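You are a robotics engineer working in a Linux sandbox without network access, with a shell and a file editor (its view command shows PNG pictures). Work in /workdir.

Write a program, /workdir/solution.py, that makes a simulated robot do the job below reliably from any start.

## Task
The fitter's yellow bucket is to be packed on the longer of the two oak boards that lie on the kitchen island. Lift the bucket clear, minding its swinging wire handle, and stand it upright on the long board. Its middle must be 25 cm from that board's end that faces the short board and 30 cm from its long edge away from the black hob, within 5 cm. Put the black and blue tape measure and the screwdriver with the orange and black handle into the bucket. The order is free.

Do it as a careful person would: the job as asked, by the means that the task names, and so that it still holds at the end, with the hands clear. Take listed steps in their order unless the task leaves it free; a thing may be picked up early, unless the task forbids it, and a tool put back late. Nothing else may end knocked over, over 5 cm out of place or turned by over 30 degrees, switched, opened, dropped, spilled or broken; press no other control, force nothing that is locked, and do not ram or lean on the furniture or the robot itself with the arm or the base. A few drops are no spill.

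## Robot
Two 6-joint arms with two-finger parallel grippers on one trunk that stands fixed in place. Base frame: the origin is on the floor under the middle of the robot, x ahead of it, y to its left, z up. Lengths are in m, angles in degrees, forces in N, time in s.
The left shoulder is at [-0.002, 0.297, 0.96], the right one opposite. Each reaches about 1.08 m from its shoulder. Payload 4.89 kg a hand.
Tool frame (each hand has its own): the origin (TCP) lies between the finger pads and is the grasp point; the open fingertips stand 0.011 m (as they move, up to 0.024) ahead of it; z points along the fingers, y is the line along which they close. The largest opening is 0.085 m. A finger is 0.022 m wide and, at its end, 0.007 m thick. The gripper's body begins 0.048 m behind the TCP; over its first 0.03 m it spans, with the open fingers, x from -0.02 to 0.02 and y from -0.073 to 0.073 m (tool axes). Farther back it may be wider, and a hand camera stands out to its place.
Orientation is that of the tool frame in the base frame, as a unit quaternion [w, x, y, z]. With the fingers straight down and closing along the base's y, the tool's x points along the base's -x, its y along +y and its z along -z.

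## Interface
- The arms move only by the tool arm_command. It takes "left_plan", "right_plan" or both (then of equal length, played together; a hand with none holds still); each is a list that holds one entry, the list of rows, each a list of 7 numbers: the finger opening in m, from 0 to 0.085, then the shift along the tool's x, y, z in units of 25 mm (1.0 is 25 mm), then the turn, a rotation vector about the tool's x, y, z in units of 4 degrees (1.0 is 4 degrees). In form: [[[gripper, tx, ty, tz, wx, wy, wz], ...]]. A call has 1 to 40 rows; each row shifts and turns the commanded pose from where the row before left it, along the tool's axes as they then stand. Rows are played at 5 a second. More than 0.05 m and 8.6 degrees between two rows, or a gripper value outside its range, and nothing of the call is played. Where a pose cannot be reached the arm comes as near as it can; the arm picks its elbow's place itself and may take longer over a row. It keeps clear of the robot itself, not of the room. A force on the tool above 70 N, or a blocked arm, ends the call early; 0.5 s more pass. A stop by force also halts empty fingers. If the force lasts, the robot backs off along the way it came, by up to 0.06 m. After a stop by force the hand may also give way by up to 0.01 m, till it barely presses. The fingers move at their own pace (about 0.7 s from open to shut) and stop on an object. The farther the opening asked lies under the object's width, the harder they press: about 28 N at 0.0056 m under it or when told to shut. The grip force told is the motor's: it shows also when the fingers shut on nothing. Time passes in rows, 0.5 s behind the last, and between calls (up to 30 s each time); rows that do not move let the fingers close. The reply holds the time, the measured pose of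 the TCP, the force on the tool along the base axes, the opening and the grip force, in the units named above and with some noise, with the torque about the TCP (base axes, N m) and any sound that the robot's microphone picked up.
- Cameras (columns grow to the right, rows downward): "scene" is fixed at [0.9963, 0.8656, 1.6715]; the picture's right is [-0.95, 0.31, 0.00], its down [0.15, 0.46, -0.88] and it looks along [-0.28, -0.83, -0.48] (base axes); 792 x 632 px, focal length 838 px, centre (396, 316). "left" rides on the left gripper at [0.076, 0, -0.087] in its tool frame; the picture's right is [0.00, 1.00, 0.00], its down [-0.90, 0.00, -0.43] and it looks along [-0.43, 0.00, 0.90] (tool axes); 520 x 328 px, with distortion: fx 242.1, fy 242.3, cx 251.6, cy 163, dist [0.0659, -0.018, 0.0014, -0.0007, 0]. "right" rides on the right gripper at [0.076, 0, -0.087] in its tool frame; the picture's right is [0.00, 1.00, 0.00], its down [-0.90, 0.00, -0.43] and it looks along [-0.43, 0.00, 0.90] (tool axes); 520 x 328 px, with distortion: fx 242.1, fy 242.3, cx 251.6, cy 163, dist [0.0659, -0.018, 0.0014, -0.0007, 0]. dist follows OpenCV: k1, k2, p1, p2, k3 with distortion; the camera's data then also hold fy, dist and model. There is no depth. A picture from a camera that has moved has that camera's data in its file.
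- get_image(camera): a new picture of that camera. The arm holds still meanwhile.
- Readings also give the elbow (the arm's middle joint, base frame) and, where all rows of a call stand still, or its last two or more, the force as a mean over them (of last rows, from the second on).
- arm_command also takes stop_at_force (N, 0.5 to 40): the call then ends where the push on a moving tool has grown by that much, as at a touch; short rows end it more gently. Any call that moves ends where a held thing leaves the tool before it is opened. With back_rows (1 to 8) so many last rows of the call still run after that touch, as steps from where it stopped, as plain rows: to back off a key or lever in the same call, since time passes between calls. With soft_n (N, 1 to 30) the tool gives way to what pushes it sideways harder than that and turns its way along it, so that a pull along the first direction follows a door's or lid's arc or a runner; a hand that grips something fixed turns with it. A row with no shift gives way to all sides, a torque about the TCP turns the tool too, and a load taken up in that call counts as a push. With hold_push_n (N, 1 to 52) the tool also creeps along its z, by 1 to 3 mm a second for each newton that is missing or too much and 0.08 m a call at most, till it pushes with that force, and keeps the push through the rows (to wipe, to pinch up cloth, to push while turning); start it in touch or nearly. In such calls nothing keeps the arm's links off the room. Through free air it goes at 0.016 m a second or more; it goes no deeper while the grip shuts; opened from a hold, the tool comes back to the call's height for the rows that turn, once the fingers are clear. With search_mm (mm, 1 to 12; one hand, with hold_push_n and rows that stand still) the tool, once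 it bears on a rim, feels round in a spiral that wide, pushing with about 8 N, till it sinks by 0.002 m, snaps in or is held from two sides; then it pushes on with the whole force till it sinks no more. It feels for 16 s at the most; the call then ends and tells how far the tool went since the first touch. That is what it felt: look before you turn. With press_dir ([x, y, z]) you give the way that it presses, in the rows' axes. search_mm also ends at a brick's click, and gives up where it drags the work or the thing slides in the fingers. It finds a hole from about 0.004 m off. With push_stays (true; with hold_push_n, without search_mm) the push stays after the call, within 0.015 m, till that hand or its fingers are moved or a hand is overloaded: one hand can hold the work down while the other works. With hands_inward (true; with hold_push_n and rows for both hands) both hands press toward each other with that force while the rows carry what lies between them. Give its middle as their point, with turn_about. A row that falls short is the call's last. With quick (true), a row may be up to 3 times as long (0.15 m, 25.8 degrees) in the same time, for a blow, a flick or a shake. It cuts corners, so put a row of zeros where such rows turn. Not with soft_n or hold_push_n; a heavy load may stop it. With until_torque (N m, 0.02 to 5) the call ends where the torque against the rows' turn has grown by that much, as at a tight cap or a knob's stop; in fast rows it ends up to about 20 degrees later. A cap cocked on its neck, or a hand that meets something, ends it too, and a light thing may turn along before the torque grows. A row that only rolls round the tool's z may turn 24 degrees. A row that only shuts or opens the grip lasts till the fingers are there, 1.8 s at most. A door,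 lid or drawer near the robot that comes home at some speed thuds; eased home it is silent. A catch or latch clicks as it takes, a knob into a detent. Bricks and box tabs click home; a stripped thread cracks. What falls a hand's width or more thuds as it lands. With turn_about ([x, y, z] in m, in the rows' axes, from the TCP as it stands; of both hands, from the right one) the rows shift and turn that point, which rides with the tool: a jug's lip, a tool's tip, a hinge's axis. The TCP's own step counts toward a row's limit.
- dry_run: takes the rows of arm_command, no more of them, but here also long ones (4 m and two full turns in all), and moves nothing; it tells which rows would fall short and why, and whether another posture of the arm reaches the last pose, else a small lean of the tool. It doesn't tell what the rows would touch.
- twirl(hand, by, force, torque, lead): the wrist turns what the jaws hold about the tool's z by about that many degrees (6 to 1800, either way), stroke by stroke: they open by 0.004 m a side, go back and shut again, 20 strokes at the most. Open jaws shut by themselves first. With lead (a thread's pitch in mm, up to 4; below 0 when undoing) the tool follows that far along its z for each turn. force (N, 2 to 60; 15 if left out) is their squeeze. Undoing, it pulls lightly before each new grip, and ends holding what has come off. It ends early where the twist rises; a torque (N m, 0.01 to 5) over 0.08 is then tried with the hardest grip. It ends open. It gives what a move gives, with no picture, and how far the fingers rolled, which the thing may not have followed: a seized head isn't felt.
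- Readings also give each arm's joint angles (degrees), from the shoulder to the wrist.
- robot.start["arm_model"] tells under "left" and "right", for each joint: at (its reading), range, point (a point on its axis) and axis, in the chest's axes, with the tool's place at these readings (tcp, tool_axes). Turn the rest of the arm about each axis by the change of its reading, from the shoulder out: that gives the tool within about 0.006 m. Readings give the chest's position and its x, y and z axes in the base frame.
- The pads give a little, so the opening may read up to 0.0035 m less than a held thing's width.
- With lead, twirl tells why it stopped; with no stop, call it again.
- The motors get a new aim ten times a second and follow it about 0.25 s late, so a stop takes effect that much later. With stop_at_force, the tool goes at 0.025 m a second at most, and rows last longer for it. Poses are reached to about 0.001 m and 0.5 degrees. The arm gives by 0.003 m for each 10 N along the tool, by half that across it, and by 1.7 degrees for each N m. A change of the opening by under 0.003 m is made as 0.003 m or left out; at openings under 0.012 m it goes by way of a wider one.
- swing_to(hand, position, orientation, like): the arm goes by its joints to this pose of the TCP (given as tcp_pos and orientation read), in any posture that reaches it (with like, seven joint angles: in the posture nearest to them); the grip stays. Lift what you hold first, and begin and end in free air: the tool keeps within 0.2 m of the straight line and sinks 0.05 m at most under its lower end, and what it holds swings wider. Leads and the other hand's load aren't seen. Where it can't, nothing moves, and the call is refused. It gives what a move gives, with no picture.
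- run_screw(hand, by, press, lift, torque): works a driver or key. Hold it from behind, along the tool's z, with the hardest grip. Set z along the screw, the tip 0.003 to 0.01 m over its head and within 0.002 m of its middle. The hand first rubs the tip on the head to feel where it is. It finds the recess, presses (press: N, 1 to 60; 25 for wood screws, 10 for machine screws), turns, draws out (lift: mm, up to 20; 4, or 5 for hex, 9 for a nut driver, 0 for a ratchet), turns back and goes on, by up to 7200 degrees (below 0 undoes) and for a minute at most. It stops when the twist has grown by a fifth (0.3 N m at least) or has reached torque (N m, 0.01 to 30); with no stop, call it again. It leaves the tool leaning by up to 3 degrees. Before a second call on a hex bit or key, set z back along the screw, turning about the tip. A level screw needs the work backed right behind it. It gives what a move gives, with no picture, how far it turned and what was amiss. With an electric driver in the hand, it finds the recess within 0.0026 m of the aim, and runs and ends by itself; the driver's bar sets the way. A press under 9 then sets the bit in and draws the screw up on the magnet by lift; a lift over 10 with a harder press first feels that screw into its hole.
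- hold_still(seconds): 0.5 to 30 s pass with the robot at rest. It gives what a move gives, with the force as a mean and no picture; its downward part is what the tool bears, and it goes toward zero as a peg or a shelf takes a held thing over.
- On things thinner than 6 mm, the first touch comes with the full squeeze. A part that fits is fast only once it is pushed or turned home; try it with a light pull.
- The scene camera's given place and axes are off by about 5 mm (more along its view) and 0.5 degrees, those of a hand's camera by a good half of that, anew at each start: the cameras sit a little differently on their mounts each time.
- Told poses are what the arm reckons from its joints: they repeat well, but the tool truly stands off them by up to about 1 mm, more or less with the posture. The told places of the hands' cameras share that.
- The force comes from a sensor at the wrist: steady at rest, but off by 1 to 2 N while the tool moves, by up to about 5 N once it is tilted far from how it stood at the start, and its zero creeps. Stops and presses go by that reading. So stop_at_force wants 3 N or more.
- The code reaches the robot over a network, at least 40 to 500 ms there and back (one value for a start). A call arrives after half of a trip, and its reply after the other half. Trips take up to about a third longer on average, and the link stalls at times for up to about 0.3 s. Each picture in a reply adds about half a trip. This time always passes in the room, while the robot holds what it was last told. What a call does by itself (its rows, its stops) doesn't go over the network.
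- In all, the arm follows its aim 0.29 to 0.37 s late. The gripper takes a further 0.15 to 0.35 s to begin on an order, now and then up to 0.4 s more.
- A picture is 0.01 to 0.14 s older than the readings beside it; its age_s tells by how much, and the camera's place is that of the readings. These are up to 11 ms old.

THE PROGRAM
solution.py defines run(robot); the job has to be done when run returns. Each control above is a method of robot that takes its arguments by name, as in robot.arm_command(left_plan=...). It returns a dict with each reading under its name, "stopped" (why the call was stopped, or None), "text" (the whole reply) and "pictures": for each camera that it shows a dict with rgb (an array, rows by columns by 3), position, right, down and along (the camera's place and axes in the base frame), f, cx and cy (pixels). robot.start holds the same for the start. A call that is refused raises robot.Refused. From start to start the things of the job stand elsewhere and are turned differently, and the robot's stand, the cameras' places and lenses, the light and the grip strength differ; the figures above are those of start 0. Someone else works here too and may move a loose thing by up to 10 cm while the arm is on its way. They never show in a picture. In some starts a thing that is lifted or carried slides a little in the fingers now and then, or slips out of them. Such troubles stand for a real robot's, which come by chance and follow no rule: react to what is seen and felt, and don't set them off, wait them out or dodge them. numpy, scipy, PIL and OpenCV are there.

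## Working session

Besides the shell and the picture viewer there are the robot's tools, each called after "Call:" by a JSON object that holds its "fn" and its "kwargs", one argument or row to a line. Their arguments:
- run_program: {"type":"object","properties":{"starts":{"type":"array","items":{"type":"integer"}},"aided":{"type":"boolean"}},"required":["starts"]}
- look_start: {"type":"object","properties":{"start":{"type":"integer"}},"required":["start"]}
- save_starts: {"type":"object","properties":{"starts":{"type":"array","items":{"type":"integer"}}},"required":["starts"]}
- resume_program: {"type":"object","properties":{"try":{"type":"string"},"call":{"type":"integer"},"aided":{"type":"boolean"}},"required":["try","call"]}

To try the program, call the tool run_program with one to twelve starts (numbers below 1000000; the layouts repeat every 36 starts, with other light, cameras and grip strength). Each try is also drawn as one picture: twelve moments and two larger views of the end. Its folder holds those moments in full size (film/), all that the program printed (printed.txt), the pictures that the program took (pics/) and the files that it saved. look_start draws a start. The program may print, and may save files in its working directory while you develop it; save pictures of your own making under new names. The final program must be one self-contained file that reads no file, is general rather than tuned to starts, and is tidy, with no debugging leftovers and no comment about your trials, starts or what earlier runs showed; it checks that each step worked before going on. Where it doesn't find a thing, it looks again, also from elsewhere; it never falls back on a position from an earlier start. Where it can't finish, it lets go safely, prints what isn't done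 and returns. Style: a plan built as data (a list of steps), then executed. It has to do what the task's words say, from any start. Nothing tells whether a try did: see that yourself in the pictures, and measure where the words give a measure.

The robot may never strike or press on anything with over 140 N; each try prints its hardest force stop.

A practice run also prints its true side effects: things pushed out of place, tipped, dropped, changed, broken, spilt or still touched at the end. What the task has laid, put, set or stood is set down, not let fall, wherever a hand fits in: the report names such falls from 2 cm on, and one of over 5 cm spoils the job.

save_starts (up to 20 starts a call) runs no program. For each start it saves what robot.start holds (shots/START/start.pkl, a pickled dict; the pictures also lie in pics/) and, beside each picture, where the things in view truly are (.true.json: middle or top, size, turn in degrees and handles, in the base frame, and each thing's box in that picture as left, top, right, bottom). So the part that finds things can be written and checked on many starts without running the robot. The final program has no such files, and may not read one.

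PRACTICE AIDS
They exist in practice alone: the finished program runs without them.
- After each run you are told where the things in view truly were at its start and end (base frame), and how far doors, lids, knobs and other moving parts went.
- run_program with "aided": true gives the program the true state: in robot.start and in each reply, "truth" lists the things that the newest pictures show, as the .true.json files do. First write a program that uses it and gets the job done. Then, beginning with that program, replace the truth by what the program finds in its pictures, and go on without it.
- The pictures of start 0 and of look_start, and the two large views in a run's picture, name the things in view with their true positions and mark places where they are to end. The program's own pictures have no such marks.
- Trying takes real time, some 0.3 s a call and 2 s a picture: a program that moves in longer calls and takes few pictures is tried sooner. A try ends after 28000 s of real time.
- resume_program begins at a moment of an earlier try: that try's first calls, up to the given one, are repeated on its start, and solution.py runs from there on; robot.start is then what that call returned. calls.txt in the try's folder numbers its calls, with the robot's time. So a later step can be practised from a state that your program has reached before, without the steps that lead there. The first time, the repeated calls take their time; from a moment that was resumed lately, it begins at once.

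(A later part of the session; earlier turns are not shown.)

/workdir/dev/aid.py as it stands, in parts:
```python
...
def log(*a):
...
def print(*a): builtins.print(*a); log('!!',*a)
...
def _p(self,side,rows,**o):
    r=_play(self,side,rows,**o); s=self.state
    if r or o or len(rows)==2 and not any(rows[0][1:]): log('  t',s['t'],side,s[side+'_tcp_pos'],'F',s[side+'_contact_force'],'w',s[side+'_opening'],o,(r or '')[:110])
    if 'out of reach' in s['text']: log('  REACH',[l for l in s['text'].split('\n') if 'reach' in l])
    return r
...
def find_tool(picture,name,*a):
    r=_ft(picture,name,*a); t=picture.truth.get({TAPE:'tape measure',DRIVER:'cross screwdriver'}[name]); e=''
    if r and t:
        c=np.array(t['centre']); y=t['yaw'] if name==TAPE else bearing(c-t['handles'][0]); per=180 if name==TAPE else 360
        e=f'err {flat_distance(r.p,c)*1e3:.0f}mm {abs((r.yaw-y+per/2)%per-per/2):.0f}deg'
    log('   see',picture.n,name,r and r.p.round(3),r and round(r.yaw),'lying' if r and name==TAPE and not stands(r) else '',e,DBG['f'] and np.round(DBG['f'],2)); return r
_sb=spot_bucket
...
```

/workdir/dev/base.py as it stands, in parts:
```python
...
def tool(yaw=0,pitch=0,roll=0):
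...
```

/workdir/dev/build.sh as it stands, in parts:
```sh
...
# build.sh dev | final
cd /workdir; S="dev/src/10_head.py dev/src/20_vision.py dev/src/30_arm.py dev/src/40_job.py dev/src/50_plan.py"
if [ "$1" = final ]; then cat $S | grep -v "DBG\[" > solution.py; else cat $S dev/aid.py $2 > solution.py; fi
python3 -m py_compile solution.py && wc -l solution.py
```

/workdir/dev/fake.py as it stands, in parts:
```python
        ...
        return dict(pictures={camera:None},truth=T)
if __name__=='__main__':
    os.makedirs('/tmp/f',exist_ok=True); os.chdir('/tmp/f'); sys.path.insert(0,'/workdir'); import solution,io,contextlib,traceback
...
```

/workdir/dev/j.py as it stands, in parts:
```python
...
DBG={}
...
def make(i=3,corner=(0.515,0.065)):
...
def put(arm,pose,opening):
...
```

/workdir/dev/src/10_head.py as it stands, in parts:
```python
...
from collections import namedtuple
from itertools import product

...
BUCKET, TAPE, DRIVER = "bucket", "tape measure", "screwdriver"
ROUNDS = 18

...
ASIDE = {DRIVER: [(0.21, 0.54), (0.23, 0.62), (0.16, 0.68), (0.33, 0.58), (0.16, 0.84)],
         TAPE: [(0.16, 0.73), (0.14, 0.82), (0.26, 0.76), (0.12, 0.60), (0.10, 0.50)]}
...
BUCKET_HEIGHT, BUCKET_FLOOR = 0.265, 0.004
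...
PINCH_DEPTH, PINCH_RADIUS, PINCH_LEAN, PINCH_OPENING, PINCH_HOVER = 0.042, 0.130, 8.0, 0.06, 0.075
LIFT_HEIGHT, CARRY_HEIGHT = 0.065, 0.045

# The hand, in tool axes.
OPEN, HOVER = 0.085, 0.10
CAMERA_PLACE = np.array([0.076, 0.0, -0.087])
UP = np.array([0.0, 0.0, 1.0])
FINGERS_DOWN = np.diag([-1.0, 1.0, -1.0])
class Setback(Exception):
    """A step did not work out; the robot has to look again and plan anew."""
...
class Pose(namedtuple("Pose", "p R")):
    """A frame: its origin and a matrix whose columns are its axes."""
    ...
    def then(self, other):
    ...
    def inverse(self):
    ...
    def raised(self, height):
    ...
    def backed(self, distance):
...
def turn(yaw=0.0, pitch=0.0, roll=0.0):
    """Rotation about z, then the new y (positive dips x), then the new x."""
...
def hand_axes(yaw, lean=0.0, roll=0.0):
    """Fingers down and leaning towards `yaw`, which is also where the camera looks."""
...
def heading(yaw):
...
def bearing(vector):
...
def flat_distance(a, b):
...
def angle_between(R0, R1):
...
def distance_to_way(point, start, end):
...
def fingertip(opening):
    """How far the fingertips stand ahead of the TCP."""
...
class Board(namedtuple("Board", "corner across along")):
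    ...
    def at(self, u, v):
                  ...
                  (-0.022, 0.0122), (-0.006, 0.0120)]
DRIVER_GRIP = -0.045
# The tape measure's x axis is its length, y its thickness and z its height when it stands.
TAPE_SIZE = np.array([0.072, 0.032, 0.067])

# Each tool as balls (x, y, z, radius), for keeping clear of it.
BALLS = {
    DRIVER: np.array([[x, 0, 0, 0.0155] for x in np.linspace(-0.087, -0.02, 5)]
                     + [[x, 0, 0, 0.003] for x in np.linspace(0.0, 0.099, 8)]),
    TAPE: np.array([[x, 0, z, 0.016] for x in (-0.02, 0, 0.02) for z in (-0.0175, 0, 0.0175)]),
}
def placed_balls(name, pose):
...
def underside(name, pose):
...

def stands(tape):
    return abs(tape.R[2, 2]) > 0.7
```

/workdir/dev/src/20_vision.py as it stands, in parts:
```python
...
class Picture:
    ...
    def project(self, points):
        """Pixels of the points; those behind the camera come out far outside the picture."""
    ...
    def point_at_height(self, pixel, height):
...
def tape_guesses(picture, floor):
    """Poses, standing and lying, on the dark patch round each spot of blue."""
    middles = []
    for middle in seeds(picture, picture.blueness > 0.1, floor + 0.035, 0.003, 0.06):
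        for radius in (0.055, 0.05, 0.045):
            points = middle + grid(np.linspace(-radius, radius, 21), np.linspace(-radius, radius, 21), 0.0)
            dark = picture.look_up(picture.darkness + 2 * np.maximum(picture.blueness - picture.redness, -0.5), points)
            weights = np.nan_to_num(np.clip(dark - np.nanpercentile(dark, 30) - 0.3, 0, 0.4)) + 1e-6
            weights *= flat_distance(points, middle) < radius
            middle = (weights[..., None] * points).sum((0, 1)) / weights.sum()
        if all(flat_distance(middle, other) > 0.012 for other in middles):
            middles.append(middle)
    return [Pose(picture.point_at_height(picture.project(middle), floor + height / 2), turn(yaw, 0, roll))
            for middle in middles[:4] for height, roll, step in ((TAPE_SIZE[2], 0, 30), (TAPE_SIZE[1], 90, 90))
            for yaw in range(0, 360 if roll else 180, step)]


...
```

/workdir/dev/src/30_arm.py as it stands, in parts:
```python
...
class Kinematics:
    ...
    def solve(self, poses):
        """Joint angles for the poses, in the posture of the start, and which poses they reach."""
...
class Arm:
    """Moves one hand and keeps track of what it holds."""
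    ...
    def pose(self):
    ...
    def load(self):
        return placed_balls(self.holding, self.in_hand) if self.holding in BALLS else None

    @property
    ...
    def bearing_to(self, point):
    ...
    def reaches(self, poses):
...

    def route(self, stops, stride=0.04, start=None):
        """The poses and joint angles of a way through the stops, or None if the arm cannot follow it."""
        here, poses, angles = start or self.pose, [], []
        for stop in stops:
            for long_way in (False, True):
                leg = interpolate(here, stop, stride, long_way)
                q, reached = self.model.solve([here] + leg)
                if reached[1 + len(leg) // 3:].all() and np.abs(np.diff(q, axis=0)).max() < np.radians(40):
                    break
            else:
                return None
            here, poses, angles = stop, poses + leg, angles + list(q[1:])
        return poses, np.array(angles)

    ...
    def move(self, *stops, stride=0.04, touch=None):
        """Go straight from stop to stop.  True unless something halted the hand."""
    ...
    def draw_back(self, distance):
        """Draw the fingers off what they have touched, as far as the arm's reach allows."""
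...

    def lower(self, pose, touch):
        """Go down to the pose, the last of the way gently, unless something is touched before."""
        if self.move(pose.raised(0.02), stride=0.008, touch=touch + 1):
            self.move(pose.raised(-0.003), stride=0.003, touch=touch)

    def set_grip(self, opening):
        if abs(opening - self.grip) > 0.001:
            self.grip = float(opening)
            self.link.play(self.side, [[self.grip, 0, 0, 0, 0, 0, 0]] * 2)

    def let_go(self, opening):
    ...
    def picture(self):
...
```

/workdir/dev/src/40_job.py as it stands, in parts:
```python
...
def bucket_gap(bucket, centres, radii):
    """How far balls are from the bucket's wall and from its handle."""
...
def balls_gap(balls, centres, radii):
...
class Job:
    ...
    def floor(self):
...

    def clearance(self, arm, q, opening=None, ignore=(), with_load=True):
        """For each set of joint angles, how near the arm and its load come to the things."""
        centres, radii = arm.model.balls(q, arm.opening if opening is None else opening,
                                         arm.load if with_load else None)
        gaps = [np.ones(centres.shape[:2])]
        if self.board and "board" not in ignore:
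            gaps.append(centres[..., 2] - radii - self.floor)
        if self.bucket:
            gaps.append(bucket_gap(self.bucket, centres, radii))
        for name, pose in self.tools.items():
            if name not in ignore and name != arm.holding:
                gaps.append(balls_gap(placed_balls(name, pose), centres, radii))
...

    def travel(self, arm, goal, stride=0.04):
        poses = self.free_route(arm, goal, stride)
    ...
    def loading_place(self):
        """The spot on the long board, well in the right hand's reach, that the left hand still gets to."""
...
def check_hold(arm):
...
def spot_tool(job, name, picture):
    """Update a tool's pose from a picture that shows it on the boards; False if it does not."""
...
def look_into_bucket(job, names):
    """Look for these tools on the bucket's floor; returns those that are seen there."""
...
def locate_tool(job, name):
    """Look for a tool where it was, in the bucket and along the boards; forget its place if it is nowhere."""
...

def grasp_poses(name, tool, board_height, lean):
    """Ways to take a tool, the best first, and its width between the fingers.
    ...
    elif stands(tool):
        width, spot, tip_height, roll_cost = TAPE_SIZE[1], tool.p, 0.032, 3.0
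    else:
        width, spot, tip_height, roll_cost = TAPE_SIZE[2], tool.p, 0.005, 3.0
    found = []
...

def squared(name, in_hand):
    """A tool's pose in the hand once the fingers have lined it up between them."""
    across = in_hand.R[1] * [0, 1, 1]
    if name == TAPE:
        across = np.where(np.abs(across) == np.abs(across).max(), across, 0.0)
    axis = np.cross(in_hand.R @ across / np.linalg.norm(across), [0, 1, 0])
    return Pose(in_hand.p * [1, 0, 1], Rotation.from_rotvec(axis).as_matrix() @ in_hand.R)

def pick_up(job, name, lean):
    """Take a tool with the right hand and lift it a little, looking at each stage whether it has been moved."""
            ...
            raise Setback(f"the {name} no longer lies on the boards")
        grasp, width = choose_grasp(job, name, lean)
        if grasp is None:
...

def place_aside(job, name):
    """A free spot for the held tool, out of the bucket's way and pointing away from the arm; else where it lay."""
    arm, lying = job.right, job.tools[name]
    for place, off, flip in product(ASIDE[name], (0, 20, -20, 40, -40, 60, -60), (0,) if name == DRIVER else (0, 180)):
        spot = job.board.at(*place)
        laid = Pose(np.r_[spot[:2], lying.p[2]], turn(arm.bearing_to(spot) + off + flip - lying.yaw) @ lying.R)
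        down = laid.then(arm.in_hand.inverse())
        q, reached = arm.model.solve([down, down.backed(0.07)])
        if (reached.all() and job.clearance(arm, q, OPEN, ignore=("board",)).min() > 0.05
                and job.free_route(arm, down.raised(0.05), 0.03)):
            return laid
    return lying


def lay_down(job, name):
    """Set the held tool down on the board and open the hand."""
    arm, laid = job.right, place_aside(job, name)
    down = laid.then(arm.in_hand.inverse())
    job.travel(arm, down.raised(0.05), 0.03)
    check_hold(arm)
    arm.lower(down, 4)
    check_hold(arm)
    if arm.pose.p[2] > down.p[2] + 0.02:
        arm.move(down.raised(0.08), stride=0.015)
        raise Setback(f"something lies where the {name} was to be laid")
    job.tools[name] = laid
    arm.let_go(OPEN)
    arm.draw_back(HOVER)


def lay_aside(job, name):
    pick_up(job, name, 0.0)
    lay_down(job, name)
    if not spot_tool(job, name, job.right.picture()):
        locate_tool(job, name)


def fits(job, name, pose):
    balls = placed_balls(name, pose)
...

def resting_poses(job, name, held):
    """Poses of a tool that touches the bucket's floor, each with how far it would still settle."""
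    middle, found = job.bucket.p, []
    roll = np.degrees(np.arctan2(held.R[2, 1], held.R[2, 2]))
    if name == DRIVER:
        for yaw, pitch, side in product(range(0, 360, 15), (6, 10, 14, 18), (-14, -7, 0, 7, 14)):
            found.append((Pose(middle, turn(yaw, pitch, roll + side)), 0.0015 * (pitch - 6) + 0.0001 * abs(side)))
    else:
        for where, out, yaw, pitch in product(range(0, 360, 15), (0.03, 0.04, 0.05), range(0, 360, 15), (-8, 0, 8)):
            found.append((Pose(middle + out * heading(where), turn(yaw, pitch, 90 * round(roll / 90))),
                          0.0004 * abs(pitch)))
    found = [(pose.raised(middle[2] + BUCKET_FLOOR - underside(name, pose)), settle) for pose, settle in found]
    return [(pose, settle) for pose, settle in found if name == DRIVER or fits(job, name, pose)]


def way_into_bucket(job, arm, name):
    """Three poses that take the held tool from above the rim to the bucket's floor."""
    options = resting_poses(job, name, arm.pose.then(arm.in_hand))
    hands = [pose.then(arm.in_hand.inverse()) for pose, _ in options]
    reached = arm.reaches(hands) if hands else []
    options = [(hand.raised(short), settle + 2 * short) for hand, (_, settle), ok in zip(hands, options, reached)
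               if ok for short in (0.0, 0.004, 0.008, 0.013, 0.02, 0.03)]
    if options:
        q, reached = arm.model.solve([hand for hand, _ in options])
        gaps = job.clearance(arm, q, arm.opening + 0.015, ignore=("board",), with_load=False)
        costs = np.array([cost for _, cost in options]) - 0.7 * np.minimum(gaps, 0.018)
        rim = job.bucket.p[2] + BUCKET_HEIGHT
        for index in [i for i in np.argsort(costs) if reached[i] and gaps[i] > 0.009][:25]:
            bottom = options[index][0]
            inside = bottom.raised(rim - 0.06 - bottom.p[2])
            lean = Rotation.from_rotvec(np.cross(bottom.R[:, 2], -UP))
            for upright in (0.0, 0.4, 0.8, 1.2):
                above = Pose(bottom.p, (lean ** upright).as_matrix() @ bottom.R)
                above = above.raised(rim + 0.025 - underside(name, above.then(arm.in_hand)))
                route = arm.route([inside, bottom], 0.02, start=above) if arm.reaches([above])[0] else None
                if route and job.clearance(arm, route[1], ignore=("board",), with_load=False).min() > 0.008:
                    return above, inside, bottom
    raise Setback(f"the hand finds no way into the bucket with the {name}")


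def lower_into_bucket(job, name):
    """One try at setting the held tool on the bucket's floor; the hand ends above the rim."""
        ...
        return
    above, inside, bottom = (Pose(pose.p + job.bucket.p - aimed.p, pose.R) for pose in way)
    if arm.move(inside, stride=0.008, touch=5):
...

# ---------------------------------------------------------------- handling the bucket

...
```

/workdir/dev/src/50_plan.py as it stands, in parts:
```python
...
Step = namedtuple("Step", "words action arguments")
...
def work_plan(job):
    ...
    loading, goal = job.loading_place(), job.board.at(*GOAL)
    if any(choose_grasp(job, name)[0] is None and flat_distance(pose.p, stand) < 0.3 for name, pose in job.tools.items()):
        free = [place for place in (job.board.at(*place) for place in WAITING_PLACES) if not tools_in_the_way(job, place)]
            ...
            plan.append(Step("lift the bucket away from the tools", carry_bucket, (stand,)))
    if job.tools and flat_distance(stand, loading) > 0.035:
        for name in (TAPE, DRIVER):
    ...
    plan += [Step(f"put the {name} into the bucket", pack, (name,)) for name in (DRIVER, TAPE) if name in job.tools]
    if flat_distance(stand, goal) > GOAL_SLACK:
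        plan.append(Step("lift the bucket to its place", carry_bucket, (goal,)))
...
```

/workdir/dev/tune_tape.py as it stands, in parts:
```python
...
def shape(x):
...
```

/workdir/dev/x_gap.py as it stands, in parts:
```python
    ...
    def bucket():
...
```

```bash
cd /workdir && python3 dev/show.py runs/017_start3 | cut -c1-170 | head -30; grep -h "cross" runs/01[02]_start*/log.txt | grep look_into | sed 's/.*cross/cross/' | sort | uniq | head -30
```

```text
== d 144.0
 pic 0 pick_up bucket[0.668, -0.179, 1.036] 31.0 t0 tape m[0.672, -0.663, 0.937] -21.0 t1 cross [0.72, -0.471, 0.919] -4.0 t0
 see 0 screwdriver [ 0.721 -0.472 0.919] -4 err 1mm 1deg [1.06 0.98 1. 1.01 3.15 0.74]
 t 155.2 right [0.6726, -0.4692, 0.9325] F [0.6, 0.3, 1.1] w 0.0848 {5}
 see 1 screwdriver [ 0.723 -0.472 0.919] -3 err 3mm 0deg [0.98 0.9 1. 1.29 3. 0.92]
 t 158.0 right [0.6725, -0.4691, 0.9326] F [0.8, 0.5, 1.1] w 0.0325 {}
 pic 2 lower_into_bucket cross [0.667, -0.181, 1.25] 75.0 t33
 see 2 bucket [ 0.669 -0.183 0.904] 31 -1 err 4mm 0deg
 t 178.0 right [0.6596, -0.2166, 1.1095] F [-0.1, -0.7, -1.3] w 0.0325 {5}
 t 181.9 right [0.6599, -0.2167, 1.0417] F [-0.7, -0.9, -1.6] w 0.0325 {5}
 t 185.1 right [0.6594, -0.2165, 1.0188] F [-0.5, -0.7, -1.5] w 0.0325 {4}
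 t 186.6 right [0.6593, -0.2164, 1.0188] F [-0.5, -0.7, -0.4] w 0.0452 {}
 t 196.5 right [0.6667, -0.1831, 1.2332] F [-0.3, -0.8, -0.5] w 0.0853 {}
 pic 3 view cross [0.659, -0.178, 0.929] 75.0 t49
 see 3 bucket [ 0.665 -0.182 0.904] 34 -1 err 4mm 3deg
 see 3 screwdriver [ 0.662 -0.18 0.927] 74 err 4mm 3deg [0.98 0.98 1. 1.21 2.43 1.19]
== t 196.5
 see 4 tape measure [ 0.672 -0.664 0.938] -21 err 1mm 0deg [1.08 1. 1. 1. 0.16]
 t 208.5 right [0.6781, -0.6669, 0.9604] F [0.5, -0.4, -0.3] w 0.0853 {5}
 see 5 tape measure [ 0.671 -0.663 0.938] -21 err 1mm 0deg [1.07 0.99 1. 1. 0.03]
 t 210.6 right [0.6782, -0.6668, 0.9604] F [0.3, -0.4, 0.1] w 0.032 {}
 pic 6 lower_into_bucket tape m[0.627, -0.171, 1.227] 45.0 t1
 see 6 bucket [ 0.667 -0.182 0.904] 36 -1 err 3mm 5deg
 t 228.6 right [0.6347, -0.1664, 1.1087] F [-0.3, -1.1, -3.7] w 0.032 {5}
 t 233.8 right [0.6342, -0.1656, 1.0145] F [-0.1, -1.2, -3.3] w 0.032 {5}
 t 237.0 right [0.634, -0.1662, 0.9912] F [-0.2, -0.9, -3.3] w 0.032 {4}
 t 238.5 right [0.634, -0.1661, 0.9911] F [-0.7, -0.8, -0.9] w 0.0452 {}
 t 247.0 right [0.6647, -0.1831, 1.2333] F [0.0, -0.6, -0.5] w 0.0853 {}
 pic 7 view tape m[0.629, -0.172, 0.941] 46.0 t1
 see 7 bucket [ 0.665 -0.182 0.904] 34 -1 err 4mm 3deg
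cross ': ([0.656, -0.187, 0.925], 17.0, 48, [0.893, 0.957])}
cross ': ([0.657, -0.188, 0.925], 17.0, 48, [0.893, 0.957])}
cross ': ([0.658, -0.256, 0.929], -1.0, 10, [0.903, 0.955])}
cross ': ([0.66, -0.178, 0.929], 17.0, 12, [0.902, 0.956])}
cross ': ([0.66, -0.259, 0.929], 0.0, 21, [0.899, 0.958])}
cross ': ([0.662, -0.255, 0.928], -1.0, 21, [0.899, 0.958])}
cross ': ([0.663, -0.253, 0.929], 0.0, 13, [0.902, 0.956])}
cross ': ([0.664, -0.25, 0.929], 0.0, 13, [0.902, 0.956])}
cross ': ([0.674, -0.181, 0.93], 9.0, 5, [0.905, 0.955])}
cross ': ([0.675, -0.178, 0.929], 8.0, 10, [0.902, 0.955])}
cross ': ([0.714, -0.18, 0.929], 15.0, 10, [0.903, 0.955])}
cross ': ([0.715, -0.181, 0.929], 16.0, 10, [0.902, 0.955])}
cross ': ([0.715, -0.204, 0.932], 13.0, 7, [0.904, 0.961])}
cross ': ([0.716, -0.205, 0.932], 13.0, 8, [0.904, 0.961])}
cross ': ([0.809, -0.188, 0.925], 10.0, 48, [0.893, 0.957])}
cross ': ([0.809, -0.288, 0.928], -3.0, 22, [0.899, 0.958])}
cross ': ([0.812, -0.189, 0.928], 1.0, 18, [0.9, 0.956])}
cross ': ([0.813, -0.282, 0.929], 1.0, 13, [0.902, 0.956])}
cross ': ([0.816, -0.272, 0.929], 6.0, 8, [0.903, 0.954])}
cross ': ([0.861, -0.194, 0.929], 11.0, 10, [0.902, 0.955])}
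cross ': ([0.865, -0.23, 0.932], 11.0, 8, [0.904, 0.961])}
```

```bash
cd /workdir && python3 - <<'E'
J='dev/src/40_job.py'; s=open(J).read()
a=s.index('def fits('); b=s.index('def lower_into_bucket')
s=s[:a]+'''def resting_poses(job, name, held):
    """Poses in which the held tool touches down in the bucket, each with how far its middle would still sink."""
    roll = np.degrees(np.arctan2(held.R[2, 1], held.R[2, 2]))
    if name == DRIVER:
        choices = [(0, 0, yaw, pitch, roll + side)
                   for yaw, pitch, side in product(range(0, 360, 10), (9, 12, 15, 18), range(-24, 25, 6))]
    else:
        choices = list(product(range(0, 360, 15), (0.04, 0.052), range(0, 360, 15), (-7, 0, 7), [90 * round(roll / 90)]))
    choices, balls = np.array(choices, float), BALLS[name]
    axes, radii = Rotation.from_euler("ZYX", choices[:, 2:], degrees=True).as_matrix(), balls[:, 3]
    offsets = np.einsum("nij,bj->nbi", axes, balls[:, :3])
    heights = (radii - offsets[..., 2]).max(1)
    middles = job.bucket.p + choices[:, 1:2] * heading(choices[:, 0]) + (BUCKET_FLOOR + heights[:, None]) * UP
    sink = heights - heights.min() if name == TAPE else heights - 0.02
    centres, usable = middles[:, None] + offsets, np.ones(len(choices), bool)
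    if name == TAPE:
        usable &= bucket_gap(job.bucket, centres, radii).min(1) > 0.007
    for other, there in job.packed.items():
        below = placed_balls(other, job.bucket.then(there))
        apart = (radii[:, None] + below[:, 3] + 0.006) ** 2 - flat_distance(centres[..., None, :], below[:, :3]) ** 2
        rise = np.where(apart > 0, below[:, 2] + np.sqrt(np.abs(apart)) - centres[..., 2:], 0.0).max((1, 2)).clip(0)
        middles, sink = middles + rise[:, None] * UP, sink + 0.5 * rise
        usable &= (rise == 0) | (name == DRIVER or not stands(held))
    return [(Pose(middles[i], axes[i]), sink[i]) for i in np.flatnonzero(usable)]


def releases(job, arm, name):
    """Poses of the hand for letting go in the bucket: those with much room and the least way to sink come first."""
    options = [(pose.then(arm.in_hand.inverse()), sink) for pose, sink in
               resting_poses(job, name, arm.pose.then(arm.in_hand))]
    options = [(hand.raised(short), sink + short, short) for (hand, sink), short in
               product(compress(options, arm.reaches([hand for hand, _ in options])), np.arange(0.0, 0.035, 0.004))
               if hand.R[2, 2] < -0.85 and sink + short < 0.04]
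    if not options:
        return []
    hands, sink, short = zip(*options)
    q, reached = arm.model.solve(hands)
    gaps = job.clearance(arm, q, min(OPEN, arm.opening + 0.015), ignore=("board",), with_load=False)
    costs = short + 0.5 * np.array(sink) + 2 * np.maximum(0.0, np.array(sink) - 0.017) - 2 * np.minimum(gaps, 0.018)
    DBG['r']=[(costs[i],gaps[i],sink[i],short[i]) for i in np.argsort(costs) if reached[i] and gaps[i] > 0.008]
    return [hands[i] for i in np.argsort(costs) if reached[i] and gaps[i] > 0.008]


def way_into_bucket(job, arm, name):
    """Three poses that take the held tool from above the rim to the bucket's floor."""
    rim = job.bucket.p[2] + BUCKET_HEIGHT
    for bottom in releases(job, arm, name)[:25]:
        inside = bottom.raised(rim - 0.06 - bottom.p[2])
        lean = Rotation.from_rotvec(np.cross(bottom.R[:, 2], -UP))
        for upright in (0.4, 0.8, 1.2, 1.6):
            above = Pose(bottom.p, (lean ** upright).as_matrix() @ bottom.R)
            above = above.raised(rim + RIM_ROOM[name] - underside(name, above.then(arm.in_hand)))
            route = arm.route([inside, bottom], 0.02, start=above) if arm.reaches([above.raised(0.02)])[0] else None
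            if route and job.clearance(arm, route[1], ignore=("board",), with_load=False).min() > 0.007:
                DBG['w']=upright
                return above, inside, bottom
    raise Setback(f"the hand finds no way into the bucket with the {name}")


'''+s[b:]
s=s.replace("tool.p, 0.032, 3.0","tool.p, 0.035, 3.0").replace("tool.p, 0.005, 3.0","tool.p, 0.008, 3.0")
open(J,'w').write(s)
H='dev/src/10_head.py'; s=open(H).read()
s=s.replace("from itertools import product","from itertools import compress, product").replace("DRIVER_GRIP = -0.045","DRIVER_GRIP = -0.052")
s=s.replace("LIFT_HEIGHT, CARRY_HEIGHT = 0.065, 0.045\n","LIFT_HEIGHT, CARRY_HEIGHT = 0.065, 0.045\nRIM_ROOM = {DRIVER: 0.03, TAPE: 0.04}\n")
open(H,'w').write(s)
E
cat > dev/t.py <<'E'
exec(open('/workdir/dev/j.py').read())
def hold(job,name,tool,flip,pitch):
    arm=job.right
    poses,width=grasp_poses(name,tool,0.904,pitch)
    R=turn(tool.yaw)@turn(0,-pitch)@turn(flip)@FINGERS_DOWN
    g=min(poses,key=lambda p:angle_between(p.R,R)); put(arm,g,width); arm.holding=name; arm.in_hand=g.inverse().then(tool)
def show(job,name):
    try: w=way_into_bucket(job,job.right,name)
    except Setback: return '   none'+' '*27,None
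    l=releases(job,job.right,name); i=[np.allclose(x.p,w[2].p) and np.allclose(x.R,w[2].R) for x in l].index(True); c,g,s,sh=DBG['r'][i]
    return 'c%4.0f g%3.0f f%3.0f s%3.0f a%4.0f #%2d u%.1f'%(c*1e3,g*1e3,s*1e3,sh*1e3,bearing(w[2].p-job.bucket.p)%360,i,DBG['w']),w
if __name__=='__main__':
  jobs=[]
  for corner in ((0.515,0.065),(0.515,-0.035),(0.565,0.065),(0.565,-0.035)):
    job=make(corner=corner); job.bucket=Pose(job.loading_place(),turn(25.)); jobs.append(job); print(job.bucket.p)
  for flip in (0,180):
    for pitch in (-20,-10,0,10,20):
        out=[]; t=time.time()
        for job in jobs:
            hold(job,DRIVER,Pose(np.array([0.72,-0.47,0.919]),turn(0.)),flip,pitch); out.append(show(job,DRIVER)[0])
        print('%3d %3d'%(flip,pitch),' | '.join(out),round(time.time()-t,1))
E
time python3 dev/t.py
```

```text
[ 0.665 -0.185  0.904]
[ 0.665 -0.255  0.904]
[ 0.715 -0.185  0.904]
[ 0.715 -0.195  0.904]
  0 -20 c  10 g 11 f 18 s 20 a 208 # 0 u0.4 | c  10 g 11 f 18 s 20 a 208 # 0 u0.4 | c  24 g 11 f 22 s 24 a 198 # 0 u0.8 | c  16 g  8 f 18 s 20 a 198 # 0 u0.8 1.1
  0 -10 c -18 g 12 f 14 s  0 a 208 # 0 u0.4 | c -17 g 12 f 14 s  0 a 208 # 0 u0.4 | c -12 g 10 f 14 s  0 a 198 # 0 u0.8 | c -13 g 10 f 14 s  0 a 198 # 0 u0.8 3.4
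  0   0    none                            |    none                            |    none                            |    none                            2.0
  0  10    none                            |    none                            |    none                            |    none                            1.9
  0  20    none                            |    none                            |    none                            |    none                            1.9
180 -20    none                            |    none                            |    none                            |    none                            0.5
180 -10 c  -3 g 10 f 17 s  8 a 208 # 0 u0.4 | c  -2 g  9 f 17 s  8 a 198 # 0 u0.4 | c  -2 g  9 f 17 s  8 a 162 # 0 u0.4 | c  -2 g  9 f 17 s  8 a 162 # 0 u0.4 3.2
180   0 c -18 g 11 f  9 s  0 a 146 # 0 u0.4 | c -18 g 11 f  9 s  0 a 146 # 0 u0.4 | c -18 g 12 f 14 s  0 a 203 # 0 u0.4 | c -17 g 12 f 14 s  0 a 203 # 0 u0.4 4.1
180  10 c -24 g 16 f 14 s  0 a 213 # 0 u0.4 | c -24 g 16 f 14 s  0 a 203 # 0 u0.4 | c -24 g 16 f 14 s  0 a 213 # 0 u0.4 | c -24 g 16 f 14 s  0 a 213 # 0 u0.4 4.1
180  20 c -21 g 14 f 14 s  0 a 282 # 0 u0.4 | c -22 g 14 f 14 s  0 a 272 # 0 u0.4 | c -22 g 14 f 14 s  0 a 282 # 0 u1.2 | c -21 g 14 f 14 s  0 a 282 # 0 u1.2 4.0
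real	0m26.593s
user	0m26.166s
sys	0m0.516s
```

```bash
cd /workdir && cat > dev/t2.py <<'E'
__name__='x'; exec(open('/workdir/dev/t.py').read())
jobs=[]
for corner in ((0.515,0.065),(0.565,-0.035)):
  for yaw in (33,15):
    job=make(corner=corner); job.bucket=Pose(job.loading_place(),turn(0.)); jobs.append(job); job.packed={DRIVER:Pose(np.array([0,0,0.025]),turn(yaw))}
for lying in (0,1):
    for pitch in (-20,-10,0,10,20):
        out=[]; t=time.time()
        for job in jobs:
            hold(job,TAPE,Pose(np.array([0.72,-0.47,0.92 if lying else 0.9375]),turn(0.,0,90*lying)),0,pitch); out.append(show(job,TAPE)[0])
        print('%3d %3d'%(lying,pitch),' | '.join(out),round(time.time()-t,1))
E
time python3 dev/t2.py
```

```text
  0 -20 c -11 g  9 f  6 s  4 a 127 # 0 u0.4 | c -10 g  8 f  4 s  4 a 107 # 0 u0.8 | c -14 g 16 f 12 s 12 a 124 # 0 u1.2 | c -10 g  8 f  4 s  4 a 107 # 0 u1.2 2.7
  0 -10 c -16 g  9 f  2 s  0 a 125 # 0 u0.8 | c -15 g 17 f 14 s 12 a 300 # 0 u0.4 | c -16 g  9 f  2 s  0 a 125 # 0 u1.2 | c -11 g  9 f  6 s  4 a 110 # 5 u1.2 2.7
  0   0 c  -9 g  8 f  6 s  4 a 315 # 0 u0.4 | c  -9 g  8 f  6 s  4 a 300 # 0 u0.4 | c   3 g 11 f 16 s 16 a 285 # 6 u0.4 | c  -5 g 14 f 16 s 16 a 285 # 2 u0.4 2.7
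  0  10 c  -4 g  8 f 10 s  8 a 145 # 0 u0.4 | c  -5 g  9 f 10 s  8 a 271 # 0 u0.4 | c  -6 g 10 f 10 s  8 a 145 # 0 u0.8 | c  -5 g  9 f 10 s  8 a 271 # 0 u0.4 2.5
  0  20 c   1 g  9 f 14 s 12 a 131 # 0 u0.4 | c   8 g 10 f 18 s 16 a 116 # 0 u0.4 | c  -2 g 10 f 14 s 12 a 131 # 0 u1.2 | c   5 g 11 f 18 s 16 a 116 # 0 u1.2 2.5
  1 -20 c -11 g 18 f 24 s  0 a 225 # 0 u0.4 | c -11 g 18 f 23 s  0 a 167 # 0 u0.4 | c -11 g 18 f 23 s  0 a 167 # 0 u0.8 | c -11 g 18 f 23 s  0 a 167 # 0 u0.8 5.1
  1 -10 c -10 g  9 f 17 s  0 a 301 # 0 u0.4 | c  -2 g  9 f 19 s  4 a  59 # 0 u0.4 | c -10 g  9 f 17 s  0 a 301 # 0 u0.4 | c   4 g  8 f 20 s  4 a 286 # 0 u0.4 5.6
  1   0 c   3 g  8 f 21 s  0 a 225 # 0 u0.4 | c   3 g  8 f 21 s  0 a 225 # 0 u0.4 | c   3 g  8 f 21 s  0 a 225 # 0 u0.4 | c   2 g  8 f 21 s  0 a 225 # 0 u0.4 5.5
  1  10 c  -3 g 14 f 24 s  0 a 225 # 0 u0.4 | c  -1 g 11 f 22 s  0 a 225 # 0 u0.4 | c  -4 g 14 f 24 s  0 a 225 # 0 u0.4 | c  -2 g 11 f 22 s  0 a 225 # 0 u0.4 5.3
  1  20 c  -1 g 10 f 21 s  0 a 182 # 0 u0.4 | c  -0 g 10 f 22 s  0 a 167 # 0 u0.4 | c  -2 g 10 f 21 s  0 a 167 # 0 u0.4 | c  -0 g 10 f 22 s  0 a 167 # 0 u0.4 5.0
real	0m39.849s
user	0m39.038s
sys	0m1.004s
```

```bash
cd /workdir && python3 - <<'E'
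J='dev/src/40_job.py'; s=open(J).read()
s=s.replace("sink + 0.5 * rise","sink + rise").replace("tool.p, 0.008, 3.0","tool.p, 0.010, 3.0")
s=s.replace("2 * np.maximum(0.0, np.array(sink) - 0.017) - 2 * np.minimum(gaps, 0.018)","3 * np.maximum(0.0, np.array(sink) - 0.016) - 3 * np.minimum(gaps, 0.017)")
s=s.replace("reached[i] and gaps[i] > 0.008","reached[i] and gaps[i] > 0.010").replace("np.arange(0.0, 0.035, 0.004)","np.arange(0.0, 0.035, 0.003)")
open(J,'w').write(s)
E
sed -i 's/for pitch in (-20,-10,0,10,20)/for pitch in (-25,-20,-15,-10,15)/' dev/t2.py; python3 dev/t2.py; sed -i 's/for pitch in (-20,-10,0,10,20)/for pitch in ((-15,-10,-5) if flip==0 else (0,5,10,15))/' dev/t.py; python3 dev/t.py
```

```text
  0 -25 c -31 g 17 f 14 s 12 a 124 # 0 u0.8 | c -20 g 16 f 17 s 15 a 109 # 0 u0.8 | c -33 g 16 f 11 s  9 a 124 # 0 u1.2 | c -24 g 14 f 14 s 12 a 109 # 0 u1.2 2.5
  0 -20 c -27 g 17 f 15 s 15 a 124 # 0 u0.8 | c -21 g 14 f 14 s 12 a 279 # 0 u0.8 | c -30 g 16 f 12 s 12 a 124 # 0 u1.2 | c -20 g 14 f 15 s 15 a 109 # 0 u1.2 3.5
  0 -15 c -27 g 15 f 14 s 12 a 123 # 0 u0.8 | c -19 g 13 f 14 s 12 a 297 # 0 u0.8 | c -29 g 16 f 14 s 12 a 123 # 0 u1.2 | c -19 g 13 f 14 s 12 a 297 # 0 u1.2 3.5
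  0 -10 c -32 g 17 f 14 s 12 a 300 # 0 u0.4 | c -32 g 17 f 14 s 12 a 300 # 0 u0.4 | c -22 g 12 f 11 s  9 a 126 # 4 u1.2 | c -22 g 11 f  8 s  6 a 285 # 8 u1.2 3.5
  0  15 c -16 g 13 f 15 s 15 a 146 # 0 u0.4 | c  -3 g 10 f 17 s 15 a 272 # 0 u0.4 | c -19 g 14 f 15 s 15 a 146 # 0 u0.8 | c  -3 g 10 f 17 s 15 a 272 # 0 u0.8 3.3
  1 -25 c  42 g 16 f 40 s  0 a 153 # 0 u0.4 | c  55 g 11 f 39 s  0 a 275 # 0 u0.4 | c  41 g 17 f 40 s  0 a 153 # 0 u0.4 | c  64 g 10 f 40 s  3 a 135 # 0 u0.4 2.3
  1 -20 c  46 g 11 f 37 s  0 a 152 # 0 u0.4 |    none                            | c  45 g 12 f 37 s  0 a 152 # 0 u0.4 |    none                            2.1
  1 -15 c  44 g 11 f 36 s  0 a 301 # 0 u0.4 | c  41 g 10 f 33 s  3 a 301 # 0 u0.4 | c  44 g 11 f 36 s  0 a 301 # 0 u0.4 | c  41 g 10 f 33 s  3 a 301 # 0 u0.4 2.8
  1 -10 c  39 g 10 f 34 s  0 a 301 # 0 u0.4 | c  37 g 10 f 32 s  3 a  59 # 0 u0.4 | c  38 g 10 f 34 s  0 a 315 # 0 u0.8 | c  46 g 11 f 34 s  6 a 315 # 0 u0.8 3.0
  1  15 c  61 g 11 f 40 s  3 a 151 # 0 u0.4 |    none                            | c  59 g 12 f 40 s  3 a 151 # 0 u0.4 |    none                            2.4
[ 0.665 -0.185  0.904]
[ 0.665 -0.255  0.904]
[ 0.715 -0.185  0.904]
[ 0.715 -0.195  0.904]
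  0 -15 c -11 g 11 f 18 s  9 a 230 # 0 u0.4 | c -11 g 11 f 18 s  9 a 220 # 0 u0.4 | c   1 g 12 f 21 s 12 a 220 # 0 u0.8 | c   1 g 12 f 21 s 12 a 220 # 0 u0.8 2.6
  0 -10 c -31 g 15 f 17 s  3 a 208 # 0 u0.4 | c -30 g 14 f 17 s  3 a 208 # 0 u0.4 | c -24 g 12 f 17 s  3 a 198 # 0 u0.8 | c -24 g 12 f 17 s  3 a 198 # 0 u0.8 4.1
  0  -5    none                            |    none                            |    none                            |    none                            2.4
180   0 c -30 g 14 f 17 s  3 a 203 # 0 u0.4 | c -29 g 11 f  9 s  0 a 146 # 2 u0.4 | c -32 g 15 f 17 s  3 a 203 # 0 u0.4 | c -31 g 15 f 17 s  3 a 203 # 0 u0.4 5.0
180   5 c -39 g 15 f 14 s  0 a 203 # 0 u0.4 | c -38 g 17 f 17 s  3 a 203 # 2 u0.4 | c -41 g 16 f 14 s  0 a 203 # 0 u0.4 | c -40 g 16 f 14 s  0 a 203 # 0 u0.4 4.9
180  10 c -40 g 16 f 14 s  0 a 213 # 0 u0.4 | c -40 g 16 f 14 s  0 a 203 # 0 u0.4 | c -40 g 16 f 14 s  0 a 213 # 0 u0.4 | c -40 g 16 f 14 s  0 a 213 # 0 u0.4 5.2
180  15 c -38 g 17 f 17 s  3 a 232 # 0 u0.4 | c -37 g 17 f 17 s  3 a 232 # 0 u0.4 | c -38 g 17 f 17 s  3 a 242 # 0 u0.4 | c -38 g 17 f 17 s  3 a 232 # 0 u0.4 5.2
```

```bash
cd /workdir && python3 - <<'E'
def sub(f,a,b):
    s=open(f).read(); assert s.count(a)==1,(f,a,s.count(a)); open(f,'w').write(s.replace(a,b))
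def cut(f,a,b,new):
    s=open(f).read(); i=s.index(a); j=s.index(b,i); open(f,'w').write(s[:i]+new+s[j:])
H,V,A,J,P=['dev/src/'+x for x in('10_head.py','20_vision.py','30_arm.py','40_job.py','50_plan.py')]
sub(H,"ROUNDS = 18","ROUNDS = 30")
sub(H,'''RIM_ROOM = {DRIVER: 0.03, TAPE: 0.04}
''','')
sub(H,'''# Each tool as balls''','''# How each tool can lie on a board: the height of its middle and its roll.  The first way suits packing.
LIES = {DRIVER: [(0.015, 0.0)], TAPE: [(TAPE_SIZE[2] / 2, 0.0), (TAPE_SIZE[1] / 2, 90.0)]}
# The room left under a tool as it passes over the rim; the tape measure may hang lower than it was taken.
RIM_ROOM = {DRIVER: 0.03, TAPE: 0.04}

# Each tool as balls''')
sub(H,'''def stands(tape):
    return abs(tape.R[2, 2]) > 0.7
''','''def toppled(tool):
    """Only the tape measure can be."""
    return abs(tool.R[2, 2]) < 0.7
''')
sub(V,'''    return [Pose(picture.point_at_height(picture.project(middle), floor + height / 2), turn(yaw, 0, roll))
            for middle in middles[:4] for height, roll, step in ((TAPE_SIZE[2], 0, 30), (TAPE_SIZE[1], 90, 90))
            for yaw in range(0, 360 if roll else 180, step)]''','''    return [Pose(picture.point_at_height(picture.project(middle), floor + height), turn(yaw, 0, roll))
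            for middle, (height, roll) in product(middles[:4], LIES[TAPE])
            for yaw in (range(0, 360, 45) if roll else range(0, 180, 30))]''')
sub(A,'''    def route(self, stops''','''    def within_reach(self, pose):
        """The pose, with the fingers leaning away from the arm as much as it takes to get there."""
        outward = heading(self.bearing_to(pose.p))
        leans = Rotation.from_rotvec(np.outer(range(0, 50, 8), np.cross(outward, UP)), degrees=True).as_matrix()
        reached = self.reaches([Pose(pose.p + 0.015 * outward, lean @ pose.R) for lean in leans])
        return Pose(pose.p, leans[np.argmax(reached)] @ pose.R)

    def route(self, stops''')
cut(A,"    def lower(self","    def set_grip",'''    def lower(self, pose):
        """Go down to the pose, the last of the way gently, unless something is touched before."""
        if self.move(pose.raised(0.02), stride=0.008, touch=5):
            self.move(pose, stride=0.003, touch=4)

''')
cut(J,"    def clearance(self","    def travel(",'''    def clearance(self, arm, q, opening, ignore=None, load=None):
        """For each set of joint angles, how near the arm and a load come to the bucket and the tools."""
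        centres, radii = arm.model.balls(q, opening, load)
        gaps = [np.ones(centres.shape[:2])]
        if self.bucket:
            gaps.append(bucket_gap(self.bucket, centres, radii))
        for name, pose in self.tools.items():
            if name not in (ignore, arm.holding):
                gaps.append(balls_gap(placed_balls(name, pose), centres, radii))
        return np.min(gaps, axis=(0, 2))

    def headroom(self, arm, q, opening, load=None):
        """For each set of joint angles, how high the arm and a load stay above the boards."""
        centres, radii = arm.model.balls(q, opening, load)
        return (centres[..., 2] - radii).min(1) - (self.floor if self.board else 0.0)

    def free_route(self, arm, goal, stride=0.04):
        """The simplest way to the goal that keeps clear of everything, or None."""
        here = arm.pose
        options = [[goal]]
        for rise in (0.0, 0.025, 0.06, 0.12, 0.2, 0.27):
            top = max(here.p[2], goal.p[2]) + rise
            ends = [arm.within_reach(end.raised(top - end.p[2])) for end in (here, goal) if top > end.p[2]]
            options.append(ends + [goal])
        for radius, height in ((0.68, 1.24), (0.6, 1.27), (0.45, 1.32)):
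            high = [Pose(np.r_[arm.model.points[0][:2], height] + radius * heading(arm.bearing_to(end.p)), end.R)
                    for end in (here, goal)]
            options += [[high[0], goal], [high[1], goal], high + [goal], [here.raised(0.1)] + high + [goal]]
        for stops in options:
            route = arm.route(stops, stride)
            if route:
                gaps = np.minimum(self.clearance(arm, route[1], arm.opening, load=arm.load),
                                  self.headroom(arm, route[1], arm.opening, arm.load))
                if gaps.min() > min(0.025, gaps[0] - 0.002, gaps[-1] - 0.002):
                    return route[0]
        return None

''')
cut(J,"def grasp_poses","def squared",'''def grasp_poses(name, tool, board_height):
    """Ways to take a tool, each with how ill it suits, and the tool's width between the fingers.

    The hold that reaches deepest into the bucket has the fingers leaning a little towards the camera and,
    for the screwdriver, the camera over the shaft.  A toppled tape measure is taken with the fingers slanted
    towards its base, so that a quarter turn stands it up.
    """
    if name == DRIVER:
        width, spot, tip_height, lean, roll_cost = 0.031, tool.place([DRIVER_GRIP, 0, 0]), 0.004, -10, 0.6
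        yaws = {tool.yaw + 180: 0, tool.yaw: 12}
    elif toppled(tool):
        width, spot, tip_height, lean, roll_cost = TAPE_SIZE[0], tool.p, 0.004, 35, 3.0
        yaws = {bearing(-tool.R[:, 2]) + quarters * 90: 15 * abs(quarters) for quarters in (-1, 0, 1, 2)}
    else:
        width, spot, tip_height, lean, roll_cost = TAPE_SIZE[1], tool.p, 0.035, -15, 3.0
        yaws = {tool.yaw: 0, tool.yaw + 180: 0}
    found = []
    for yaw, pitch, roll in product(yaws, range(-30, 46, 5), range(-30, 31, 5)):
        R = turn(yaw, 0, roll) @ hand_axes(0.0, pitch)
        corner = 0.011 * abs(R[2, 0]) + (width / 2 + 0.007) * abs(R[2, 1])
        depth = (spot[2] - board_height - tip_height - corner) / -R[2, 2]
        if depth > (0.003 if tip_height < 0.01 else -0.012):
            pose = Pose(spot + (depth - fingertip(width)) * R[:, 2], R)
            found.append((abs(pitch - lean) + roll_cost * abs(roll) + yaws[yaw], pose))
    return found, width


def choose_grasp(job, name):
    """The best grasp that the right hand reaches without touching anything else, and the tool's width in it."""
    arm = job.right
    found, width = grasp_poses(name, job.tools[name], job.floor)
    now = arm.pose.R
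    poses = [pose for _, pose in sorted(found, key=lambda item: item[0] + angle_between(now, item[1].R) / 20)]
    usable = np.ones(len(poses), bool)
    for stage in ([pose.raised(0.06) for pose in poses], [pose.backed(HOVER) for pose in poses], poses):
        q, reached = arm.model.solve(stage)
        usable &= reached & (np.abs(q[:, 5]) < np.radians(158)) & (job.headroom(arm, q, OPEN) > -0.002)
        usable &= job.clearance(arm, q, OPEN, ignore=name) > 0.006
    return poses[int(np.argmax(usable))] if usable.any() else None, width


def same_place(name, before, after):
    period = 360.0 if name == DRIVER else 180.0
    turned = abs((after.yaw - before.yaw + period / 2) % period - period / 2)
    return flat_distance(before.p, after.p) < 0.012 and (turned < 10 or toppled(before) and toppled(after))


''')
sub(J,'''    across = in_hand.R[1] * [0, 1, 1]
    if name == TAPE:
        across = np.where(np.abs(across) == np.abs(across).max(), across, 0.0)
''','''    across = in_hand.R[1]
    across = across * ([0, 1, 1] if name == DRIVER else np.abs(across) == np.abs(across).max())
''')
s=open(J).read(); s=s.replace("choose_grasp(job, name, lean)","choose_grasp(job, name)").replace("def pick_up(job, name, lean)","def pick_up(job, name)"); open(J,'w').write(s)
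cut(J,"def place_aside","def resting_poses",'''def place_aside(job, name):
    """Where to lay the held tool: out of the bucket's way and ready for packing, or else back where it lay."""
    arm = job.right
    best_yaw = 55.0 if name == DRIVER else 0.0
    for (height, roll), place, off in product(LIES[name], ASIDE[name], sorted(range(-160, 181, 20), key=abs)):
        spot = job.board.at(*place)
        laid = Pose(spot + height * UP, turn(arm.bearing_to(spot) + best_yaw + off, 0.0, roll))
        down = laid.then(arm.in_hand.inverse())
        q, reached = arm.model.solve([down, down.backed(0.07)])
        if (reached.all() and job.headroom(arm, q, OPEN).min() > -0.002 and job.clearance(arm, q, OPEN).min() > 0.05
                and job.free_route(arm, down.raised(0.05), 0.03)):
            return laid
    return job.tools[name]


def lay_down(job, name):
    """Lower the held tool until it touches the board, and open the hand."""
    arm, laid = job.right, place_aside(job, name)
    down = laid.then(arm.in_hand.inverse())
    job.travel(arm, down.raised(0.05), 0.03)
    check_hold(arm)
    arm.lower(down.raised(-0.003))
    check_hold(arm)
    job.tools[name] = laid
    arm.let_go(OPEN)
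    arm.draw_back(HOVER)


def lay_aside(job, name):
    pick_up(job, name)
    lay_down(job, name)
    if not spot_tool(job, name, job.right.picture()):
        locate_tool(job, name)


''')
cut(J,"def resting_poses","def releases",'''def resting_poses(job, name, held):
    """Poses in which the held tool touches the bucket's floor, each with how far its middle would still sink."""
    if name == DRIVER:
        roll = np.degrees(np.arctan2(held.R[2, 1], held.R[2, 2]))
        choices = product([0], [0], range(0, 360, 10), (9, 12, 15, 18), roll + np.arange(-24, 25, 6))
    else:
        choices = product(range(0, 360, 15), (0.04, 0.052), range(0, 360, 15), (-7, 0, 7), [0])
    choices, balls = np.array(list(choices), float), BALLS[name]
    axes, radii = Rotation.from_euler("ZYX", choices[:, 2:], degrees=True).as_matrix(), balls[:, 3]
    offsets = np.einsum("nij,bj->nbi", axes, balls[:, :3])
    heights = (radii - offsets[..., 2]).max(1)
    middles = job.bucket.p + choices[:, 1:2] * heading(choices[:, 0]) + (BUCKET_FLOOR + heights[:, None]) * UP
    centres = middles[:, None] + offsets
    usable = (bucket_gap(job.bucket, centres, radii).min(1) > 0.007) | (name == DRIVER)
    for other, there in job.packed.items():
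        usable &= balls_gap(placed_balls(other, job.bucket.then(there)), centres, radii).min(1) > 0.007
    rest = 0.02 if name == DRIVER else heights.min()
    return [(Pose(middles[i], axes[i]), heights[i] - rest) for i in np.flatnonzero(usable)]


''')
cut(J,"def releases","def way_into_bucket",'''def releases(job, arm, name):
    """Poses of the hand for letting go in the bucket, the best first.

    The wrist comes down nearly to the rim, so room for the arm is weighed against how far the tool has to sink.
    """
    resting = resting_poses(job, name, arm.pose.then(arm.in_hand))
    options = [(pose.then(arm.in_hand.inverse()), sink) for pose, sink in resting]
    options = list(compress(options, arm.reaches([hand for hand, _ in options]))) if options else []
    if not options:
        return []
    hands, sink, short = zip(*[(hand.raised(short), sink + short, short)
                               for (hand, sink), short in product(options, np.arange(0.0, 0.022, 0.003))])
    q, reached = arm.model.solve(hands)
    gaps, sink = job.clearance(arm, q, arm.opening + RELEASE), np.array(sink)
    costs = short + 0.5 * sink + 3 * np.maximum(0.0, sink - 0.016) - 3 * np.minimum(gaps, 0.017)
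    DBG['r']=[(costs[i],gaps[i],sink[i],short[i]) for i in np.argsort(costs) if reached[i] and gaps[i] > 0.009 and sink[i] < 0.025]
    return [hands[i] for i in np.argsort(costs) if reached[i] and gaps[i] > 0.009 and sink[i] < 0.025]


''')
sub(J,'''job.clearance(arm, route[1], ignore=("board",), with_load=False).min() > 0.007''','''job.clearance(arm, route[1], arm.opening + RELEASE).min() > 0.007''')
cut(J,"    above, inside, bottom = (Pose(pose.p +","# ---------------------------------------------------------------- handling the bucket",'''    above, (inside, bottom) = arm.pose, (Pose(pose.p + job.bucket.p - aimed.p, pose.R) for pose in way[1:])
    if arm.move(inside, stride=0.008, touch=5):
        arm.lower(bottom)
    tool = arm.pose.then(arm.in_hand)
    if arm.still_holds and underside(name, tool) < job.floor + BUCKET_FLOOR + 0.026:
        job.packed[name] = job.bucket.inverse().then(tool)
        del job.tools[name]
        arm.let_go(arm.opening + RELEASE)
    arm.move(*([inside] if arm.pose.p[2] < inside.p[2] else []), above, stride=0.02)
    check_hold(arm)


def pack(job, name):
    """Take a tool, set it down on the bucket's floor and see that it lies there."""
    pick_up(job, name)
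    if toppled(job.tools[name]):
        raise Setback(f"the {name} has to be stood up first")
    for _ in range(4):
        lower_into_bucket(job, name)
        if not job.right.holding:
            break
    else:
        raise Setback(f"the {name} did not get down into the bucket")
    if not look_into_bucket(job, [name]):
        raise Setback(f"the {name} is not to be seen in the bucket")


''')
sub(H,"OPEN, HOVER = 0.085, 0.10","OPEN, RELEASE, HOVER = 0.085, 0.013, 0.10")
cut(P,"    if job.tools and flat_distance(stand, loading)","    if flat_distance(stand, goal)",'''    to_move = job.tools and flat_distance(stand, loading) > 0.035
    for name, pose in job.tools.items():
        if toppled(pose) or to_move and distance_to_way(pose.p, stand, loading) < 0.27:
            plan.append(Step(f"set the {name} aside", lay_aside, (name,)))
    if to_move:
        stand = loading
        plan.append(Step("lift the bucket to the long board's near corner", carry_bucket, (loading,)))
    plan += [Step(f"put the {name} into the bucket", pack, (name,)) for name in (DRIVER, TAPE) if name in job.tools]
''')
s=open('dev/aid.py').read()
s=s.replace("not stands(r)","toppled(r)")
s=s.replace("    return p\nArm.picture","""    t=p.truth.get({TAPE:'tape measure',DRIVER:'cross screwdriver'}.get(self.holding))
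    if t:
        h=self.pose.then(self.in_hand); log('   HELD',self.holding,((np.array(t['centre'])-h.p)*1e3).round(),'tilt',t['tilt'],round(np.degrees(np.arccos(h.R[2,2]))))
    return p
Arm.picture""")
s=s.replace("    if 'out of reach'","    for k in s:\n        if 'leant' in k: log('  LEANT',s['t'],k)\n    if 'out of reach'")
s+='''
_w=way_into_bucket
def way_into_bucket(job,arm,name):
    w=_w(job,arm,name); q,_=arm.model.solve([w[2]])
    log('   WAY',name,'z',w[2].p[2].round(3),'at',round(bearing(w[2].p-job.bucket.p)%360),'gap',job.clearance(arm,q,arm.opening+RELEASE).round(3),'under',round(underside(name,w[2].then(arm.in_hand))-job.floor-BUCKET_FLOOR,3),'up',DBG['w']); return w
_fo=Arm.follow
def _f(self,poses,touch=None):
    if self.holding in BALLS and touch is None:
        u=min(p.p[0] for p in poses)-TR['long oak board']['top'][0]+0.335 if 'long oak board' in TR else 1
        if u<0.09: log('   NEAR EDGE',round(u,3),len(poses))
    return _fo(self,poses,touch)
Arm.follow=_f
'''
open('dev/aid.py','w').write(s)
E
grep -n "stands(\|ignore=\|with_load" dev/src/*.py; dev/build.sh dev
```

```text
dev/src/40_job.py:42:    def clearance(self, arm, q, opening, ignore=None, load=None):
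dev/src/40_job.py:287:        usable &= job.clearance(arm, q, OPEN, ignore=name) > 0.006
1451 solution.py
```

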